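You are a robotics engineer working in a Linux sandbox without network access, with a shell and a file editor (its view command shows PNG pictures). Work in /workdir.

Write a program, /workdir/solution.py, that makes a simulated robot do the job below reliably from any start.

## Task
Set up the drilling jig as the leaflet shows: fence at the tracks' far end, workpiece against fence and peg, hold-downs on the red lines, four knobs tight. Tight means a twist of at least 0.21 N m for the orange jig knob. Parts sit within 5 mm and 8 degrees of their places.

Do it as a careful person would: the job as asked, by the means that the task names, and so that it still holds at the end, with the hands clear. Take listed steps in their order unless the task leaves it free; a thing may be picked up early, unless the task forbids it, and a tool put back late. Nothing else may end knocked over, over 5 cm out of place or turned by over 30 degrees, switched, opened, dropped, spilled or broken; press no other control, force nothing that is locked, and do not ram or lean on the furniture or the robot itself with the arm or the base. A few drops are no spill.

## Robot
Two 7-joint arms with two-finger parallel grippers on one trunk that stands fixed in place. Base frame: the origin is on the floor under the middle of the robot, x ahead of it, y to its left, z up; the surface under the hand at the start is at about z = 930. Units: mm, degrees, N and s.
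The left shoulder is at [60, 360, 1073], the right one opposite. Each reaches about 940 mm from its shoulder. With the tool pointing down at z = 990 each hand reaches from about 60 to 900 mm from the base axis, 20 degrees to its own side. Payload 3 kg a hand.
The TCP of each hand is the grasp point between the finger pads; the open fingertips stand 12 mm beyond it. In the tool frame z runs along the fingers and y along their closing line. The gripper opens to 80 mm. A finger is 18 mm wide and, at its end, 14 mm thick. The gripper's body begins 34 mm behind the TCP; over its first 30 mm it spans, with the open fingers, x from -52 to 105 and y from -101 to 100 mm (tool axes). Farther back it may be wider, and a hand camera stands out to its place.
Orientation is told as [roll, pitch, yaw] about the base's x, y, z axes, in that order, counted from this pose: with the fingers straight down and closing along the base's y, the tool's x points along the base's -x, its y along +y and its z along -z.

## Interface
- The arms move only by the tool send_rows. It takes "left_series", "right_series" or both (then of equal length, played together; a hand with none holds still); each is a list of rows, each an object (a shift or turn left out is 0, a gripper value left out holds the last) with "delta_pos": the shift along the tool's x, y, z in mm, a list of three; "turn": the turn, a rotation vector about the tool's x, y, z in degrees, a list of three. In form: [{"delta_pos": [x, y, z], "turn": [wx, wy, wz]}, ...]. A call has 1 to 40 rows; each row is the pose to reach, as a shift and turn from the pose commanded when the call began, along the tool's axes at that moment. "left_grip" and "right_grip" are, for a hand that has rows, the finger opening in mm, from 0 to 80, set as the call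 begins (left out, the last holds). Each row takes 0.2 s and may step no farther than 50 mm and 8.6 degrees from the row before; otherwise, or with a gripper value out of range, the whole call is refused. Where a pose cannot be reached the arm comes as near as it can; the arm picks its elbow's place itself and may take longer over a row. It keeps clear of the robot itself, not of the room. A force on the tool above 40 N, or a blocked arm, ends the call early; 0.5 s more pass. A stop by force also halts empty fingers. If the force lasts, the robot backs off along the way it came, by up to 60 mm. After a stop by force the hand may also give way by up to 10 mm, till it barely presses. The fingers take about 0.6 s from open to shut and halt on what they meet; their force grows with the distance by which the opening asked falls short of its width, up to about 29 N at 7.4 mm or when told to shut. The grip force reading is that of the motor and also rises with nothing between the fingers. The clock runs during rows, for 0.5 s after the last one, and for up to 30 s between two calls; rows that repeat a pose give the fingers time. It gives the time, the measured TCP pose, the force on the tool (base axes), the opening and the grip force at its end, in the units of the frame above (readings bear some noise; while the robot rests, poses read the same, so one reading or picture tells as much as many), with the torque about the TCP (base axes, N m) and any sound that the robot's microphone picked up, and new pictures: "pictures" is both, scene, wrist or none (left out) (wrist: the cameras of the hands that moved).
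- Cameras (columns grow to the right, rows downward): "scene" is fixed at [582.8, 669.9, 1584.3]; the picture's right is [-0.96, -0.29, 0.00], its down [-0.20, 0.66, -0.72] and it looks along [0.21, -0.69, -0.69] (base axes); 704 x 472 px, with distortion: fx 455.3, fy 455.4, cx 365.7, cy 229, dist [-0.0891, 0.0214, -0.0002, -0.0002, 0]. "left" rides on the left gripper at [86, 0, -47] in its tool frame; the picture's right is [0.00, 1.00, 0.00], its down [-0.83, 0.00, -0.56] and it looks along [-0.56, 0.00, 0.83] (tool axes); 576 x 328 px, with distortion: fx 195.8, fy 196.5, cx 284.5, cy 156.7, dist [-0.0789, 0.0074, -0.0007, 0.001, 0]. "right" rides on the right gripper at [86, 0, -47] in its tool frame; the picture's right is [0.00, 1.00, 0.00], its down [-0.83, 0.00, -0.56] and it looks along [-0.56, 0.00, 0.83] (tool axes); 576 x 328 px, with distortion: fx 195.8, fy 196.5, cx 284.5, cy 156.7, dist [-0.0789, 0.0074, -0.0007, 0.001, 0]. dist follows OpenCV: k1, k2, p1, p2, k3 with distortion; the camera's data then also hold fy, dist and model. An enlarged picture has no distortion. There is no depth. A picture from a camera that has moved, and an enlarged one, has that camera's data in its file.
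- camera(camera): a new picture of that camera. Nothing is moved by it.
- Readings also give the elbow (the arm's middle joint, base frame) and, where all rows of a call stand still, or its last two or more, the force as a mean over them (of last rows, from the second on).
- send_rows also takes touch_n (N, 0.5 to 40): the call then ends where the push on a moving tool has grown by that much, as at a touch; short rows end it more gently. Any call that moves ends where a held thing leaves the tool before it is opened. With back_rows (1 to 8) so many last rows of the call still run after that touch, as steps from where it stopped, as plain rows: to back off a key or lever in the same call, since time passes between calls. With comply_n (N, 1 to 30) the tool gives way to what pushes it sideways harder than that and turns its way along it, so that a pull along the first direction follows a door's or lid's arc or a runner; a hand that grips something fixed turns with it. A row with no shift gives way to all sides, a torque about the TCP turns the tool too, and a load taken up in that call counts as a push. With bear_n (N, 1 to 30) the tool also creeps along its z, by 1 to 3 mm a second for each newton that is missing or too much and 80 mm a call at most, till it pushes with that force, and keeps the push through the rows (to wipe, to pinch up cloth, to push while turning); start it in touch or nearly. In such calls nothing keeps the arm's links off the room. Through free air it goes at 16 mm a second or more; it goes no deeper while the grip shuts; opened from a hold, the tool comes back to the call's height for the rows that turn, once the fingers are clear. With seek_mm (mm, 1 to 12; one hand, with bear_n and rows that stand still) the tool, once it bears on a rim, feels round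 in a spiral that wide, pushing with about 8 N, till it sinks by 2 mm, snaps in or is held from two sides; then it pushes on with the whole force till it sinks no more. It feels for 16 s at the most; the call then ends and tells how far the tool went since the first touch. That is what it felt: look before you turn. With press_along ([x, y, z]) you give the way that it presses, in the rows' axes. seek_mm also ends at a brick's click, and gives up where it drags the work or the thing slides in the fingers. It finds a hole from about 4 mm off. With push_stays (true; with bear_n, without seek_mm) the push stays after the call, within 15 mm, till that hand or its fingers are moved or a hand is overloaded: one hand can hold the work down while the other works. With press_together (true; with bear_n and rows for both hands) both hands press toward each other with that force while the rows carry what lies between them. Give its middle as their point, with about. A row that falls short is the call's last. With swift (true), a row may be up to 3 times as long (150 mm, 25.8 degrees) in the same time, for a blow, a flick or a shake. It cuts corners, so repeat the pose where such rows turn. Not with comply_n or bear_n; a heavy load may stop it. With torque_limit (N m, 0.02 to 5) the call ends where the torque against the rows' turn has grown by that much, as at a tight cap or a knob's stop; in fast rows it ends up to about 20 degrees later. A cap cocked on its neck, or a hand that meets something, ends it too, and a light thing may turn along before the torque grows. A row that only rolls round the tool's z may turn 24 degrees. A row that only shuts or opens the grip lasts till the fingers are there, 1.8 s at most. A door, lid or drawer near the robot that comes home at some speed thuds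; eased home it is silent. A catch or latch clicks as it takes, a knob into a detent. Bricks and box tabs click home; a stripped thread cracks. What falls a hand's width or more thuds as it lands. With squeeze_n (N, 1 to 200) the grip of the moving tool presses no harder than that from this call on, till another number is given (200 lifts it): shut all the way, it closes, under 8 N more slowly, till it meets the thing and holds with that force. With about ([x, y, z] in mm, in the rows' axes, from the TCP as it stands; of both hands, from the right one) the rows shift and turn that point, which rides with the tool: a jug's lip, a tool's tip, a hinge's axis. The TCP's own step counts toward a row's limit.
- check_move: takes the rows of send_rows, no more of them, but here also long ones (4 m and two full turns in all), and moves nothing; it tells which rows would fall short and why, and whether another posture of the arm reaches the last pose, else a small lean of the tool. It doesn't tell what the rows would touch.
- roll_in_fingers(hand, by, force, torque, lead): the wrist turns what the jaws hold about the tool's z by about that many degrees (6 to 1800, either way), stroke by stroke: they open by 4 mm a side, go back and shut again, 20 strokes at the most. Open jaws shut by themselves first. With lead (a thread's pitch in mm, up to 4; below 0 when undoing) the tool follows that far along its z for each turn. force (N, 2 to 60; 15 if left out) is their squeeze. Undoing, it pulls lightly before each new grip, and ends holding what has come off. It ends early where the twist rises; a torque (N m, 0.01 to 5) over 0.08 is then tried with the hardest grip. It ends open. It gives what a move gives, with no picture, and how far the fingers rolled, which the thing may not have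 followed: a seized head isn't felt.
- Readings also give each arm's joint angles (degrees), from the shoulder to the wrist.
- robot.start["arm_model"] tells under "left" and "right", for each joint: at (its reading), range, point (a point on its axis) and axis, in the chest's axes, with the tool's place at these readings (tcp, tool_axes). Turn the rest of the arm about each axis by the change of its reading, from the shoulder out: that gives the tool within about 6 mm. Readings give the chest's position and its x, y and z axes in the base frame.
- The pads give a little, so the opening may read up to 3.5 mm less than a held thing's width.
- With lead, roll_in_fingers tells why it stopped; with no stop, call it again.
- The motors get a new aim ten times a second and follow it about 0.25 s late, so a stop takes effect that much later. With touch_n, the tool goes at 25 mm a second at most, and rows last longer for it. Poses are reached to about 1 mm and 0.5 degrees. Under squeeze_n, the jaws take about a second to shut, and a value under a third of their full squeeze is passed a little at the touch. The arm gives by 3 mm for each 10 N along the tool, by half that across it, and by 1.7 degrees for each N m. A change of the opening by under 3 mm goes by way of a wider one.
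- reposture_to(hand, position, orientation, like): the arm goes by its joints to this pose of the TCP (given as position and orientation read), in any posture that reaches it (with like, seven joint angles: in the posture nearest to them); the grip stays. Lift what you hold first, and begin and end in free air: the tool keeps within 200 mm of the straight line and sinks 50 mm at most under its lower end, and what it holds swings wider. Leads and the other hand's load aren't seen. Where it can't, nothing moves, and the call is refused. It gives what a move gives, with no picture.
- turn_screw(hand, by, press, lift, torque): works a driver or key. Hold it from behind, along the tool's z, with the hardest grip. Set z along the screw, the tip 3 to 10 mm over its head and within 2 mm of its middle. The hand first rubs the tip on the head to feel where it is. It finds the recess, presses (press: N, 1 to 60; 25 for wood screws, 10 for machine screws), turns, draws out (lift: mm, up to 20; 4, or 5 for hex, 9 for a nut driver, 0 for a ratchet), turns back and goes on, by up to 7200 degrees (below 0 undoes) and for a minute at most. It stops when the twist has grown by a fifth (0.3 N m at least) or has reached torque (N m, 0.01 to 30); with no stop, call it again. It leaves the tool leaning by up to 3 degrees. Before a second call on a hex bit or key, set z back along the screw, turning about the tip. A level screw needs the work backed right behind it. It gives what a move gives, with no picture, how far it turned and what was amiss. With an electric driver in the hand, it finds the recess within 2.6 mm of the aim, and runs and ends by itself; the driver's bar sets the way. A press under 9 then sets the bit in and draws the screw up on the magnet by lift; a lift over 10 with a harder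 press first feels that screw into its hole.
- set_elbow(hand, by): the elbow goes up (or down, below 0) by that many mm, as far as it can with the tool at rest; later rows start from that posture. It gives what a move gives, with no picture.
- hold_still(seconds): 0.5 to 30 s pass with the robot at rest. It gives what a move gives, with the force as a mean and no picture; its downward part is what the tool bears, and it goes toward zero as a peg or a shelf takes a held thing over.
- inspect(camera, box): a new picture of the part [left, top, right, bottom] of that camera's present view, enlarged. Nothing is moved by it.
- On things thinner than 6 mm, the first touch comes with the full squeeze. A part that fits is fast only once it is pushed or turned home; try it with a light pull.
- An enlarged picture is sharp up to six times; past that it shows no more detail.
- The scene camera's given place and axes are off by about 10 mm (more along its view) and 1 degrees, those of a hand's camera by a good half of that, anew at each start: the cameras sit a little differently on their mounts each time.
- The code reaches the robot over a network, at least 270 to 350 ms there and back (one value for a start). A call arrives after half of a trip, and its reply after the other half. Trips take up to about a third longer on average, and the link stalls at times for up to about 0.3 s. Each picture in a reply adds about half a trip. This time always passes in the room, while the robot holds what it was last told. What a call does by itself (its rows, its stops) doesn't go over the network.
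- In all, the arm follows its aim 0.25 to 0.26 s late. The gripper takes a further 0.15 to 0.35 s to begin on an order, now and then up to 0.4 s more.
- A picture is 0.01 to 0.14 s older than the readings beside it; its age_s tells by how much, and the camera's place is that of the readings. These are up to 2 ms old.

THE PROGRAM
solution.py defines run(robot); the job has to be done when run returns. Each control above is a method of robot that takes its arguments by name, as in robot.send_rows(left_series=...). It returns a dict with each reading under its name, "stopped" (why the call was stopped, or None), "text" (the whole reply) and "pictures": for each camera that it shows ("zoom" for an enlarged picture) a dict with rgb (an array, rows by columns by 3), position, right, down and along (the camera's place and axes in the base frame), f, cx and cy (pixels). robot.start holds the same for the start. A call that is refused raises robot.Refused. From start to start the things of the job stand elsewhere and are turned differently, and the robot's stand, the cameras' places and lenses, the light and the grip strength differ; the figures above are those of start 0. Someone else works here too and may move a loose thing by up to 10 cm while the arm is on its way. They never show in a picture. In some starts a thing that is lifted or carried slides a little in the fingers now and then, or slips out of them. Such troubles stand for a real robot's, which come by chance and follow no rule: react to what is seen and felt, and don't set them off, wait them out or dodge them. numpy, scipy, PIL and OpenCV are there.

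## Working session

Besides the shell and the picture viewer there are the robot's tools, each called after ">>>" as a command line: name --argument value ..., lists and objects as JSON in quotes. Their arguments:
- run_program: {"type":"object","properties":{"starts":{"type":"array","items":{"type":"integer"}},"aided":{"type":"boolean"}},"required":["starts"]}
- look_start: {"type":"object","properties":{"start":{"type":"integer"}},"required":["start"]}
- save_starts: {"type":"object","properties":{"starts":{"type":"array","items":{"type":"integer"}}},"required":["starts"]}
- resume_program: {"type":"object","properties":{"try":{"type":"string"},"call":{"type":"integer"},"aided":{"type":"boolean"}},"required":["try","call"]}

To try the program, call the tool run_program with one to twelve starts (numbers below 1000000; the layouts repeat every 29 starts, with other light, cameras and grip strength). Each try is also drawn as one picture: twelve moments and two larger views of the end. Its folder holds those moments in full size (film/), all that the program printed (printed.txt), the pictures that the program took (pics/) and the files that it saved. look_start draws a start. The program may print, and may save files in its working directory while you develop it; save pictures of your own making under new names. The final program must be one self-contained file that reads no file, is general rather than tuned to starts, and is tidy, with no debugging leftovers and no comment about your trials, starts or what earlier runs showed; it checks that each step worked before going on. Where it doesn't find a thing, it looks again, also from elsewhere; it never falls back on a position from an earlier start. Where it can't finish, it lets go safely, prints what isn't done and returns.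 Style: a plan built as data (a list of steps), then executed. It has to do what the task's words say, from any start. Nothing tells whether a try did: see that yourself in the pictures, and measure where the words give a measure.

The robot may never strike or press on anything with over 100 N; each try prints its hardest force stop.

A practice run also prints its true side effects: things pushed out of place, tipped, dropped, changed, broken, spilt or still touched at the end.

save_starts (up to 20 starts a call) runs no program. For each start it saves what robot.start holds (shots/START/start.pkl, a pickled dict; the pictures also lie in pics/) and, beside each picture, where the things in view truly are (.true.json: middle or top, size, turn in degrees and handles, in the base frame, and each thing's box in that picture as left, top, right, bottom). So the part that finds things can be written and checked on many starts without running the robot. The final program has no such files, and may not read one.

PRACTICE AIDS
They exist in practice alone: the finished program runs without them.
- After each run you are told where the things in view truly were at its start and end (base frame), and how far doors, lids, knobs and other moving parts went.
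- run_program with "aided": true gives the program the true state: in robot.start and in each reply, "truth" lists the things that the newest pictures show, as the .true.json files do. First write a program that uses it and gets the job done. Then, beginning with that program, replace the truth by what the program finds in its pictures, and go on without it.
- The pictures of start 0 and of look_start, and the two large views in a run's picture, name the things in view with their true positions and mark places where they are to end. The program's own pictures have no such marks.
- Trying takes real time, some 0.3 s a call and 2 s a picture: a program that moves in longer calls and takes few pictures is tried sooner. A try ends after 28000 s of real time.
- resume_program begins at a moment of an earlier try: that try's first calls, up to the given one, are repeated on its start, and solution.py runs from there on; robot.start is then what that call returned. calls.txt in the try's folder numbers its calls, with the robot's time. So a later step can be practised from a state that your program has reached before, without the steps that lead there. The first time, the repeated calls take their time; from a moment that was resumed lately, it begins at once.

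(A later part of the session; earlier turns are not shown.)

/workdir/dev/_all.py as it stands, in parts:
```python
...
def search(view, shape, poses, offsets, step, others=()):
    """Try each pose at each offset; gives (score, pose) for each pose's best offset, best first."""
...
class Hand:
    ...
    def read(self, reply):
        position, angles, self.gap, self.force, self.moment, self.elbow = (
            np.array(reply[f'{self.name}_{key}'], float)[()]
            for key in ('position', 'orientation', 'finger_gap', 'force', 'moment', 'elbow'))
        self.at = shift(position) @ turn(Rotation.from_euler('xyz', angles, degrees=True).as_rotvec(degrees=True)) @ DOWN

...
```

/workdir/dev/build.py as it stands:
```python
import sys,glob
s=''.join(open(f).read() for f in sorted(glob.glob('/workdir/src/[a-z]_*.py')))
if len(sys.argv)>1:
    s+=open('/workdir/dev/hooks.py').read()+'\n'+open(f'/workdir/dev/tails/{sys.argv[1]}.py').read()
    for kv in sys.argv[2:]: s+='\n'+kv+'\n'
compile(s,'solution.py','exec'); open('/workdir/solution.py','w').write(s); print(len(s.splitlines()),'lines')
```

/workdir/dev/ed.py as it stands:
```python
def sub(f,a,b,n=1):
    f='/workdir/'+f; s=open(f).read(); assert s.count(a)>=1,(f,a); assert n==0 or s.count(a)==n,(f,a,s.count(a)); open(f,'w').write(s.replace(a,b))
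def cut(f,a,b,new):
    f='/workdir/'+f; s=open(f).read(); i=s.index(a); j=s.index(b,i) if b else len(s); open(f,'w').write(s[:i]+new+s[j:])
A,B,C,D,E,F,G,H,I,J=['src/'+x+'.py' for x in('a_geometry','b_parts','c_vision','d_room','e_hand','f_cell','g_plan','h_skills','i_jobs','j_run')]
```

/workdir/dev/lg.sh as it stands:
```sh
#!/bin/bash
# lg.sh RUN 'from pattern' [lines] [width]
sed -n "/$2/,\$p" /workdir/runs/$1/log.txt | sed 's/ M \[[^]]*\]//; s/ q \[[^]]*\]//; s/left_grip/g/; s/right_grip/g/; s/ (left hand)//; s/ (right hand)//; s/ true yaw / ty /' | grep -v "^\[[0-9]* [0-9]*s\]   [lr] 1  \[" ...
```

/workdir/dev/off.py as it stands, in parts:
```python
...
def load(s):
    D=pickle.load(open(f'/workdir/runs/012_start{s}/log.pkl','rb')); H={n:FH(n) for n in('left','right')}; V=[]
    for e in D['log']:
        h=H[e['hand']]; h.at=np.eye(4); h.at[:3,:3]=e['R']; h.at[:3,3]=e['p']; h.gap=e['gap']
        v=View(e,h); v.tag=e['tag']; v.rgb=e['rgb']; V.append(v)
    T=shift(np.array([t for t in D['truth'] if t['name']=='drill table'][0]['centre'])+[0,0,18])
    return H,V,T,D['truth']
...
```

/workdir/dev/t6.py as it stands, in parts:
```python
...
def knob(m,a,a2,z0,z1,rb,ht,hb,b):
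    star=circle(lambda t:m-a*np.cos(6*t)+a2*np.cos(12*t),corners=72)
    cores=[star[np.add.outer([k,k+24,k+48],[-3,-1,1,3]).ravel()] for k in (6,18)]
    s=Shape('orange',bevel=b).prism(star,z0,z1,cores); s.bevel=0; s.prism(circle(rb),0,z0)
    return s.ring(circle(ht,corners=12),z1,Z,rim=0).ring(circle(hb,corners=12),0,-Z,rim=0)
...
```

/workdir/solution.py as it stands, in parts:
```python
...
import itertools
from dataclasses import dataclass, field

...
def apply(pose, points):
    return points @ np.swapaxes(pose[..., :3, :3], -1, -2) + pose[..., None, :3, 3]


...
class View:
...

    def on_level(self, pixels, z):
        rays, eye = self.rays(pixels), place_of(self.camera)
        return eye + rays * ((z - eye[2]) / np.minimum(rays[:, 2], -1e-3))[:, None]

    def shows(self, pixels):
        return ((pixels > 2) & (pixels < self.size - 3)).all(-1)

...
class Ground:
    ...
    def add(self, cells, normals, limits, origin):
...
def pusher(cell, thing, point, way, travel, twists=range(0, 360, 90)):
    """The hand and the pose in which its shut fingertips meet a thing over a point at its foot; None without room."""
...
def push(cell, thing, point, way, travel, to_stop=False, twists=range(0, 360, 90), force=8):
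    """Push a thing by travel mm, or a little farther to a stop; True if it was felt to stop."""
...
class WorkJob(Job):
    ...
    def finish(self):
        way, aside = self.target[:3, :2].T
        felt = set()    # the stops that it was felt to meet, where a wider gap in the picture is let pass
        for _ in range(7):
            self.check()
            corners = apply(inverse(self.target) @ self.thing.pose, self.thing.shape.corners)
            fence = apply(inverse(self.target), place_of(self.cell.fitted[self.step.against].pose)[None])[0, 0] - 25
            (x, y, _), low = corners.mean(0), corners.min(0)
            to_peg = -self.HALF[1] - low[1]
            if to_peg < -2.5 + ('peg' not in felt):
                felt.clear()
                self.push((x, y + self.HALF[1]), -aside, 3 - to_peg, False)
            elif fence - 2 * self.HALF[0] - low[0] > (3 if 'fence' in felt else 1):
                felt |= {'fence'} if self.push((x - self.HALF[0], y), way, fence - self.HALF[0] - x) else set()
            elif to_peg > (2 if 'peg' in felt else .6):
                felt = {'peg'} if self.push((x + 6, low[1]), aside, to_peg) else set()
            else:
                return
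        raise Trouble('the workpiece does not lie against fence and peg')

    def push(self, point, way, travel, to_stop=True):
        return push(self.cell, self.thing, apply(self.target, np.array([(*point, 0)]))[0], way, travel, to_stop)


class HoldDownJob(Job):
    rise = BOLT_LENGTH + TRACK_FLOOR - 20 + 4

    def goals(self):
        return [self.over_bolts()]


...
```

```bash
cd /workdir && dev/lg.sh 027_start168 'STEP 1 ' 200 170 | grep -av "^\[[0-9]* [0-9]*s\]   [lr] " | head -22; echo; dev/lg.sh 027_start161 'STEP 14' 700 170 | grep -av "^\[[0-9]* [0-9]*s\]   [lr] " | grep -aE "STEP|PICK|PUSH|TROUBLE|relocate|measure|STROKE|ASIDE" | head -40; python3 dev/fin.py 027_start161
```

```text
[146 222s] === STEP 1 stop peg
[149 233s] refit 149 [710.2 -10.1 960.1] yaw -0.0 tilt 0.0 ERR [ 0.2 -0.1  0.1] ty -90.0 tilt 0
[154 257s] locate peg [154] 0.79 [771.9 400.5 936.4] yaw 52.9 tilt 85.6 ERR [-1.1  0.5 -1.6] ty 9.0 tilt 90
[154 257s] locate peg [154, 84] 0.60 [772.3 399.9 938.1] yaw 115.8 tilt 90.0 ERR [-0.7 -0.1  0.1] ty 9.0 tilt 90
[154 257s] relocate True peg 0.79 [771.9 400.5 936.4] yaw 52.9 tilt 85.6 ERR [-1.1  0.5 -1.6] ty 9.0 tilt 90
[154 257s] TROUBLE no hand gets at it
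[179 316s]    set_elbow left [400.1, 421.1, 1119.5] [-60.4, 287.2, 1369.1] [-24, -40, 12, 147, 8, 72, -17] None
[210 375s]    set_elbow right [522.4, -440.5, 1102.4] [-8.8, -392.4, 1388.8] [6, -27, -17, 149, -6, 33, -172] None
[214 383s]    set_elbow right [399.9, -418.3, 1120.1] [-64.0, -292.4, 1367.1] [-22, -40, 11, 147, 7, 72, -17] None
[238 419s]    set_elbow left [734.1, 57.6, 1042.1] [284.2, 299.9, 1301.9] [6, 32, 26, 84, -27, 58, -125] None
[239 419s] refit 239 [709.7 -10.7 960.1] yaw -0.2 tilt 0.0 ERR [-0.3 -0.7  0.1] ty -90.0 tilt 0
[242 433s] locate peg [242] 0.87 [773.1 400.1 938.1] yaw -79.7 tilt 90.0 ERR [0.1 0.1 0.1] ty 9.0 tilt 90
[242 433s] locate peg [242, 154] 0.60 [772.6 400.  938.1] yaw -79.4 tilt 90.0 ERR [-0.4  0.   0.1] ty 9.0 tilt 90
[242 433s] relocate True peg 0.87 [773.1 400.1 938.1] yaw -79.7 tilt 90.0 ERR [0.1 0.1 0.1] ty 9.0 tilt 90
[245 453s] locate peg [245] 0.80 [772.9 400.4 938.1] yaw -88.7 tilt 90.0 ERR [-0.1  0.4  0.1] ty 9.0 tilt 90
[245 453s] locate peg [245, 242] 0.83 [773.  400.4 938.1] yaw -80.1 tilt 90.0 ERR [0.  0.4 0.1] ty 9.0 tilt 90
[245 453s] relocate True peg 0.80 [773.  400.4 938.1] yaw -80.1 tilt 90.0 ERR [0.  0.4 0.1] ty 9.0 tilt 90
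[246 453s] PICK peg left cost 43.8 lean 10>10 final False tcp [-9.24  0.   32.55]
[249 466s] confirm peg [773.  400.3 938.1] yaw 98.3 tilt 90.0 ERR [-0.   0.3  0.1] ty 9.0 tilt 90
[256 480s]    set_elbow left [657.5, -5.9, 1013.2] [288.6, 276.9, 1285.4] [14, 35, 21, 78, -3, 74, -117] None
[256 480s] load before peg [ 648.7  -11.  1004. ] yaw 165.2 tilt 90.2 ERR [-0.3  0.   0. ] ty -59.0 tilt 90
[257 480s] load peg slid [ 0.  0. -0. -0. -0. -0.] [ 648.7  -11.  1004. ] yaw 165.2 tilt 90.2 ERR [0.7 0.  0. ] ty -59.0 tilt 90

[1298 2762s] === STEP 14 right hold-down
[1302 2768s] measure True bolt 1301 0.72 [779.7 -10.7 991.5] yaw 178.7 tilt 0.0 ERR [-0.3 -0.7 -0.5] ty -90.0 tilt 0 rel [ 19.38 -99.9  -10.5 ]
[1308 2792s] relocate True hold 0.70 [ 842.5 -160.7  949.5] yaw 179.5 tilt 15.9 ERR [-0.5 -0.7  0.5] ty -1.0 tilt 16
[1308 2792s] PUSH hold [ 1.   -0.01  0.  ] 45.0
[1318 2848s] relocate True hold 0.74 [ 887.6 -159.2  950.3] yaw 179.2 tilt 16.0 ERR [-0.4 -0.2  1.3] ty -1.0 tilt 16
[1318 2848s] TROUBLE no hand gets at it
[1322 2862s] measure True bolt 1321 0.73 [779.6 -10.4 991.5] yaw 179.4 tilt 0.0 ERR [-0.4 -0.4 -0.5] ty -90.0 tilt 0 rel [ 20.17 -99.82 -10.5 ]
[1325 2872s] relocate True hold 0.73 [ 887.6 -159.1  950.2] yaw 179.1 tilt 16.1 ERR [-0.4 -0.1  1.2] ty -1.0 tilt 16
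[1325 2872s] PUSH hold [ 1.   -0.01  0.  ] 30.0
[1336 2919s] relocate True hold 0.65 [ 916.4 -159.3  950.1] yaw 178.0 tilt 13.9 ERR [-0.6 -0.3  1.1] ty -2.0 tilt 16
[1337 2919s] PICK hold right cost 42.6 lean 44>46 final False tcp [-22.5   0.   28.4]
[1358 2957s] relocate True hold 0.62 [676.3  50.9 986.6] yaw 119.0 tilt 13.3 ERR [ 0.3 -1.1  1.6] ty -61.0 tilt 16
[1359 2957s] PICK hold right cost 5.5 lean 3>10 final True tcp [-24.52   0.    28.75]
[1376 2989s] measure True hold 1375 0.72 [780.5  -1.7 993.9] yaw 88.4 tilt 0.0 ERR [-0.5  0.3 -0.1] ty -91.0 tilt 0 rel [ 20.85 -99.82   0.  ]
[1376 2989s] === STEP 15 right clamp knob
[1380 2993s] measure True bolt 1379 0.75 [779.3 -10.6 991.5] yaw -180.0 tilt 0.0 ERR [-0.7 -0.6 -0.5] ty -90.0 tilt 0 rel [ 20.13 -99.58 -10.5 ]
[1383 3001s] relocate True knob 0.77 [ 739.4 -260.1  952.9] yaw -0.0 tilt 0.0 ERR [-0.6 -0.1 -0.1] ty 180.0 tilt 0
[1384 3001s] PICK knob right cost 2.2 lean 10>10 final True tcp [-0.   -0.52 18.45]
[1406 3040s] measure True knob 1405 0.68 [ 779.2  -10.6 1027. ] yaw -105.3 tilt 0.0 ERR [ 0.2 -0.6 -0. ] ty 75.0 tilt 0 rel [ 20.   -99.72  38.01]
[1406 3040s] STROKE right (120, 45) lean 20
[1451 3158s] measure True knob 1450 0.68 [ 776.7  -10.4 1020.9] yaw 161.4 tilt 0.0 ERR [-0.3 -0.4 -0.1] ty -18.0 tilt 0 rel [ 16.98 -99.81  32.  ]
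[1451 3158s] STROKE right (120, 15) lean 20
[1476 3218s] measure True knob 1475 0.69 [ 780.1  -10.8 1020.9] yaw 176.6 tilt 0.0 ERR [ 0.1  0.2 -0.1] ty -3.0 tilt 0 rel [ 21.09 -99.9   32.  ]
[1476 3218s] STROKE right (120, 0) lean 20
[1487 3237s] === STEP 16 left clamp knob
[1493 3247s] measure True bolt 1492 0.90 [779.8 189.  991.5] yaw 130.1 tilt 0.0 ERR [-0.2 -0.  -0.5] ty -91.0 tilt 0 rel [ 19.23  99.87 -10.5 ]
[1498 3263s] relocate True knob 0.86 [ 612.7 -232.9  953. ] yaw 49.2 tilt 0.0 ERR [-0.3  0.1 -0. ] ty 109.0 tilt 0
[1499 3263s] PICK knob right cost 13.0 lean 10>10 final False tcp [ 0.45 -0.26 18.45]
[1518 3309s] relocate True knob 0.75 [690.6  90.7 989. ] yaw 59.3 tilt 0.0 ERR [-0.4  0.7 -0. ] ty -121.0 tilt 0
[1519 3309s] PICK knob left cost 0.2 lean 0>0 final True tcp [ 0.   0.  18.5]
[1544 3347s] measure True knob 1543 0.75 [ 779.4  189.6 1026.9] yaw 44.3 tilt 0.0 ERR [ 0.4  0.6 -0.1] ty -136.0 tilt 0 rel [ 18.22 100.06  37.91]
[1544 3347s] STROKE left (240, 45) lean 0
[1571 3427s] measure True knob 1570 0.70 [ 780.6  189.4 1021. ] yaw -1.7 tilt 0.0 ERR [ 0.6  0.4 -0. ] ty 178.0 tilt 0 rel [ 18.74 100.02  32.  ]
[1571 3427s] STROKE left (240, 30) lean 0
027_start161 T [ 0. -1.] -1.0 P(-1,2 z980) F(0,0 0°) W(-2,1 0°) H(-1,0 0°) H(2,1 -4°) K(-1,0) K(0,1) K(-2,0) K(2,0)
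```

```bash
cd /workdir && python3 dev/fin.py 024 025 027 | grep -oE "H\([^)]*\)" | sed -E 's/.* (-?[0-9]+)°\)/\1/' | sort -n | uniq -c | tr '\n' ' '; echo; python3 dev/fin.py 024 025 027 | grep -oE "[HKWFP]\(-?[0-9]+,-?[0-9]+" | sed -E 's/\(/ /; s/,/ /' | awk '{d=sqrt($2*$2+$3*$3); if(d>m[$1])m[$1]=d} END{for(k in m)print k,m[k]}'
```

```text
      1 -5       1 -4       1 -3       1 -2      16 -1      27 0      15 1       8 2       1 6 
P 2.23607
F 2.82843
H 11.0454
W 2.23607
K 13.0384
```

```bash
cd /workdir && python3 dev/fin.py 024 025 027 | grep -E "H\([^)]* -?[3-9]°|[HK]\(-?([4-9]|1[0-9]),|[HK]\(-?[0-9]+,-?([4-9]|1[0-9])"
```

```text
024_start105 T [0. 0.] 0.0 P(1,1 z980) F(0,0 0°) W(0,1 0°) H(1,-1 0°) H(4,1 -5°) K(0,0) K(0,0) K(1,0) K(2,0)
024_start108 T [-1. -5.] 0.0 P(1,0 z981) F(0,-1 -1°) W(-2,0 -1°) H(11,-1 -3°) H(-2,-1 1°) K(0,-1) K(0,-1) K(13,-1) K(-1,-1)
024_start99 T [-2.  0.] 0.0 P(0,1 z980) F(0,1 0°) W(0,1 0°) H(2,-1 6°) H(0,0 1°) K(0,0) K(0,0) K(1,0) K(0,0)
027_start161 T [ 0. -1.] -1.0 P(-1,2 z980) F(0,0 0°) W(-2,1 0°) H(-1,0 0°) H(2,1 -4°) K(-1,0) K(0,1) K(-2,0) K(2,0)
```

```bash
cd /workdir/dev && cat > t41.py <<'EOF'
import sys,pickle,numpy as np
def calls(run):
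    f=open(f'/workdir/runs/{run}/replies.pkl','rb'); C=[]
    while True:
        try: C.append(pickle.load(f))
        except EOFError: return C
import re
for run in sys.argv[1:]:
    C=calls(run); log=open(f'/workdir/runs/{run}/log.txt').read()
    marks={int(m[0]):m[1] for m in re.findall(r'\[(\d+) \d+s\] (=== STEP \d+|STROKE.*|TROUBLE.*)',log)}
    n0=int(re.search(r'\[(\d+) \d+s\] === STEP 15',log)[1]); last=None; print(run)
    for n in range(n0,len(C)):
        if n in marks: print('  ',n,marks[n])
        r=C[n][2]
        if isinstance(r,dict) and 'truth' in r and C[n][0]=='inspect':
            T=r['truth']['things'] if isinstance(r['truth'],dict) else r['truth']
            H=[(t['centre'],t['yaw']) for t in T if t['name']=='hold-down arm']
            if H!=last and H: print('     ',n,H)
            last=H
EOF
python3 t41.py 024_start99 024_start105 027_start161 | cut -c1-130
```

```text
024_start99
   832 === STEP 15
      832 [([728.0, -49.0, 994.0], -89.0), ([728.0, 133.0, 994.0], 91.0)]
   865 STROKE right (240, 30) lean 0
      892 [([730.0, -50.0, 994.0], -89.0), ([728.0, 132.0, 994.0], 91.0)]
   893 STROKE right (240, 15) lean 0
   911 === STEP 16
      915 [([728.0, -51.0, 994.0], -89.0), ([727.0, 131.0, 994.0], 91.0)]
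      965 [([728.0, -51.0, 994.0], -89.0), ([726.0, 132.0, 994.0], 91.0)]
   966 STROKE left (240, 45) lean 0
      993 [([728.0, -51.0, 994.0], -89.0), ([728.0, 131.0, 994.0], 93.0)]
   994 STROKE left (240, 30) lean 0
      1013 [([728.0, -51.0, 994.0], -89.0), ([730.0, 131.0, 994.0], 95.0)]
   1014 STROKE left (240, 30) lean 0
      1032 [([728.0, -51.0, 994.0], -89.0), ([730.0, 131.0, 994.0], 96.0)]
   1033 STROKE left (240, 30) lean 0
024_start105
   628 === STEP 15
      628 [([730.0, 130.0, 994.0], 90.0), ([730.0, -51.0, 994.0], -90.0)]
   657 STROKE right (240, 45) lean 0
      684 [([730.0, 131.0, 994.0], 90.0), ([730.0, -50.0, 994.0], -90.0)]
   685 STROKE right (240, 30) lean 0
      702 [([730.0, 131.0, 994.0], 90.0), ([735.0, -50.0, 994.0], -96.0)]
   703 STROKE right (240, 30) lean 0
      720 [([730.0, 131.0, 994.0], 90.0), ([734.0, -50.0, 994.0], -95.0)]
   721 STROKE right (240, 30) lean 0
   735 === STEP 16
      739 [([730.0, 130.0, 994.0], 90.0), ([734.0, -50.0, 994.0], -95.0)]
      767 [([728.0, 130.0, 994.0], 90.0), ([734.0, -50.0, 994.0], -95.0)]
   768 STROKE left (240, 0) lean 0
      797 [([731.0, 130.0, 994.0], 90.0), ([734.0, -50.0, 994.0], -95.0)]
   798 STROKE left (240, 0) lean 0
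027_start161
   1376 === STEP 15
      1376 [([781.0, 181.0, 994.0], 89.0), ([781.0, -2.0, 994.0], -91.0)]
      1405 [([781.0, 181.0, 994.0], 89.0), ([780.0, -2.0, 994.0], -92.0)]
   1406 STROKE right (120, 45) lean 20
      1450 [([781.0, 181.0, 994.0], 89.0), ([778.0, -1.0, 994.0], -91.0)]
   1451 STROKE right (120, 15) lean 20
      1475 [([781.0, 180.0, 994.0], 89.0), ([780.0, -1.0, 994.0], -94.0)]
   1476 STROKE right (120, 0) lean 20
   1487 === STEP 16
      1543 [([780.0, 180.0, 994.0], 89.0), ([780.0, -1.0, 994.0], -94.0)]
   1544 STROKE left (240, 45) lean 0
      1570 [([781.0, 180.0, 994.0], 89.0), ([780.0, -1.0, 994.0], -95.0)]
   1571 STROKE left (240, 30) lean 0
```

```bash
cd /workdir/dev && cat > t42.py <<'EOF'
import sys,pickle,glob,re,numpy as np,subprocess
fin={l.split()[0]:l for l in subprocess.run('python3 fin.py 024 025 027',shell=True,capture_output=True,text=True).stdout.splitlines()}
rows=[]
for run,l in fin.items():
    log=open(f'/workdir/runs/{run}/log.txt').read()
    K=re.findall(r'K(\([^)]*\)|-)',l); H=re.findall(r'H(\([^)]*\)|-)',l)
    for step,ki,hi in ((15,3,1),(16,2,0)):
        m=re.search(rf'=== STEP {step} .*?(=== STEP|DONE)',log,re.S)
        if not m: continue
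        xs=[round(float(x)-20,1) for x in re.findall(r'measure True knob.*rel \[ *([-\d.]+)',m[0])]
        rows.append((run[:3]+run[9:],step,xs,K[ki],H[hi]))
one=[r for r in rows if len(r[2])==2]
print(len(rows),len(one))
d=[float(r[3][1:].split(',')[0])-r[2][-1] for r in rows if r[2] and r[3]!='-']; print('final-true minus last measured',np.round(np.sort(d),1))
for r in rows:
    if len(r[2])>2: print(r)
print('second measure',np.sort([r[2][1] for r in rows if len(r[2])>1]))
EOF
python3 t42.py
```

```text
70 61
final-true minus last measured [-1.9 -1.6 -1.4 -1.2 -1.1 -1.1 -1.1 -1.1 -0.9 -0.9 -0.7 -0.7 -0.7 -0.5
 -0.5 -0.5 -0.4 -0.4 -0.4 -0.2 -0.2 -0.1 -0.1 -0.1 -0.1 -0.1  0.   0.
  0.   0.1  0.1  0.1  0.1  0.1  0.2  0.2  0.2  0.2  0.3  0.3  0.3  0.4
  0.4  0.4  0.4  0.4  0.5  0.6  0.7  0.7  0.8  0.8  0.8  0.8  0.8  0.9
  0.9  1.   1.   1.   1.   1.1  1.1  1.1  1.1  1.5  1.5  2.1 17. ]
('024102', 16, [-0.9, -1.7, -1.0], '(-1,0)', '(-1,0 1°)')
('024105', 15, [0.0, -4.6, 3.2, 1.2], '(2,0)', '(4,1 -5°)')
('024108', 16, [-6.2, 5.2, -4.0, -4.3, -8.9, -9.3, -4.8, -4.0], '(13,-1)', '(11,-1 -3°)')
('02493', 16, [-4.3, 2.1, 0.7], '(1,0)', '(2,0 -1°)')
('02498', 16, [-0.9, -2.2, -1.1], '(1,0)', '(0,0 1°)')
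('02499', 16, [-3.5, -1.6, 2.1, 0.8], '(1,0)', '(2,-1 6°)')
('025144', 16, [-1.9, -2.4, -0.8], '(-1,0)', '(0,0 -1°)')
('027161', 15, [0.0, -3.0, 1.1], '(2,0)', '(2,1 -4°)')
second measure [-4.6 -3.  -2.4 -2.2 -1.8 -1.7 -1.6 -1.6 -1.4 -1.4 -1.3 -1.3 -1.2 -1.2
 -1.1 -1.1 -1.  -1.  -0.9 -0.9 -0.9 -0.8 -0.7 -0.7 -0.5 -0.4 -0.4 -0.1
 -0.1 -0.1 -0.1 -0.1 -0.1 -0.1  0.  -0.   0.1  0.1  0.1  0.1  0.1  0.1
  0.1  0.2  0.2  0.2  0.4  0.4  0.4  0.5  0.5  0.5  0.5  0.6  0.6  0.7
  0.7  0.7  0.8  0.9  0.9  0.9  1.   1.   1.2  1.4  1.5  2.1  5.2]
```

```bash
cd /workdir && python3 - <<'EOF'
import sys; sys.path.insert(0,'/workdir/dev')
from ed import *
sub(I,"self.push((x, y + self.HALF[1]), -aside, 3 - to_peg, False)","self.push([(x, y + self.HALF[1])], -aside, 3 - to_peg, False)")
sub(I,"self.push((x - self.HALF[0], y), way,","self.push([(x - self.HALF[0], y)], way,")
sub(I,"self.push((x + 6, low[1]), aside, to_peg)","self.push([(x + ahead, low[1]) for ahead in (6, 9, 3, 12, 0)], aside, to_peg)")
cut(I,"    def push(self, point, way, travel, to_stop=True):","\n\nclass HoldDownJob","""    def push(self, points, way, travel, to_stop=True):
        \"\"\"Push at the first of the points where the fingers have room.\"\"\"
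        points = apply(self.target, np.array([(*point, 0) for point in points]))
        point = next((point for point in points if pusher(self.cell, self.thing, point, way, travel)), points[0])
        return push(self.cell, self.thing, point, way, travel, to_stop)
""")
EOF
python3 dev/build.py && (python3 -m pyflakes solution.py; python3 -m vulture solution.py; python3 -m pycodestyle --max-line-length=140 solution.py) 2>&1 | head; awk '{ if (length($0)>130) print length($0)": "NR }' solution.py | tr '\n' ' '; python3 - <<'EOF'
import ast,re,collections
s=open('/workdir/solution.py').read(); t=ast.parse(s)
names=set()
for n in ast.walk(t):
    if isinstance(n,(ast.FunctionDef,ast.ClassDef)): names.add(n.name)
    if isinstance(n,ast.Name) and isinstance(n.ctx,ast.Store): names.add(n.id)
    if isinstance(n,ast.Attribute) and isinstance(n.ctx,ast.Store): names.add(n.attr)
    if isinstance(n,ast.arg): names.add(n.arg)
    if isinstance(n,ast.alias): names.add((n.asname or n.name))
c=collections.Counter(re.findall(r'[A-Za-z_]\w*',s)); print([n for n in names if c[n]<2])
# unused locals / params
for f in ast.walk(t):
    if isinstance(f,ast.FunctionDef):
        st={n.id for n in ast.walk(f) if isinstance(n,ast.Name) and isinstance(n.ctx,ast.Store)}|{a.arg for a in f.args.args}
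        ld={n.id for n in ast.walk(f) if isinstance(n,ast.Name) and isinstance(n.ctx,ast.Load)}
        u=st-ld-{'_','self'}
        if u: print(f.name,u)
at={n.attr for n in ast.walk(t) if isinstance(n,ast.Attribute) and isinstance(n.ctx,ast.Store)}-{n.attr for n in ast.walk(t) if isinstance(n,ast.Attribute) and isinstance(n.ctx,ast.Load)}; print(at)
EOF
```

```text
2148 lines
python3.13: No module named pyflakes
python3.13: No module named vulture
python3.13: No module named pycodestyle
134: 282 136: 1059 135: 1137 131: 1309 135: 1348 ['field', 'on_level']
seat_height {'felt'}
set()
```

```bash
cd /workdir && python3 - <<'EOF'
import sys; sys.path.insert(0,'/workdir/dev')
from ed import *
sub(A,"from dataclasses import dataclass, field","from dataclasses import dataclass")
cut(C,"    def on_level(self, pixels, z):","    def shows(self","")
EOF
sed -n '282p;1059p;1137p;1309p;1348p' solution.py; python3 dev/build.py steps "LIMIT=4200" && rm -rf src_028 && cp -r src src_028 && cd dev && timeout 500 python3 t31.py 5 4 knob:flip,side peg work:flat
```

```text
    knob=Kind(knob_shape(), 'orange', 4, lying(Y, (0, 180), 60, 12) + lying(Y, (56, 90), 360, 12), lying(Y, (25, 125, 155), 360, 12)),
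        """The table's pose near a given one, and its score. Few edges cross the tracks, so it is tried at several places along them."""
            places = [place for place in places if unit(eye - place)[2] > .64 and on_bench(apply(inverse(self.table), place[None])[0])]
        for rest, yaw, (inset, y, cost) in itertools.product(self.rests, range(0, 360, 30), ((35, 0, 0), (4, 40, 3), (4, -40, 3))):
                        [row for x in (-24, -10, 4, 18, 32) for row in pinches([(x, 0, 25.8)], (Y, -Y), 24, MIDDLE + END, abs(x) / 20)]
2263 lines
knob flip 4 / 4 149 s
knob side 4 / 4 82 s
peg up 4 / 4 7 s
peg lie 4 / 4 57 s
work flat 4 / 4 1 s
```

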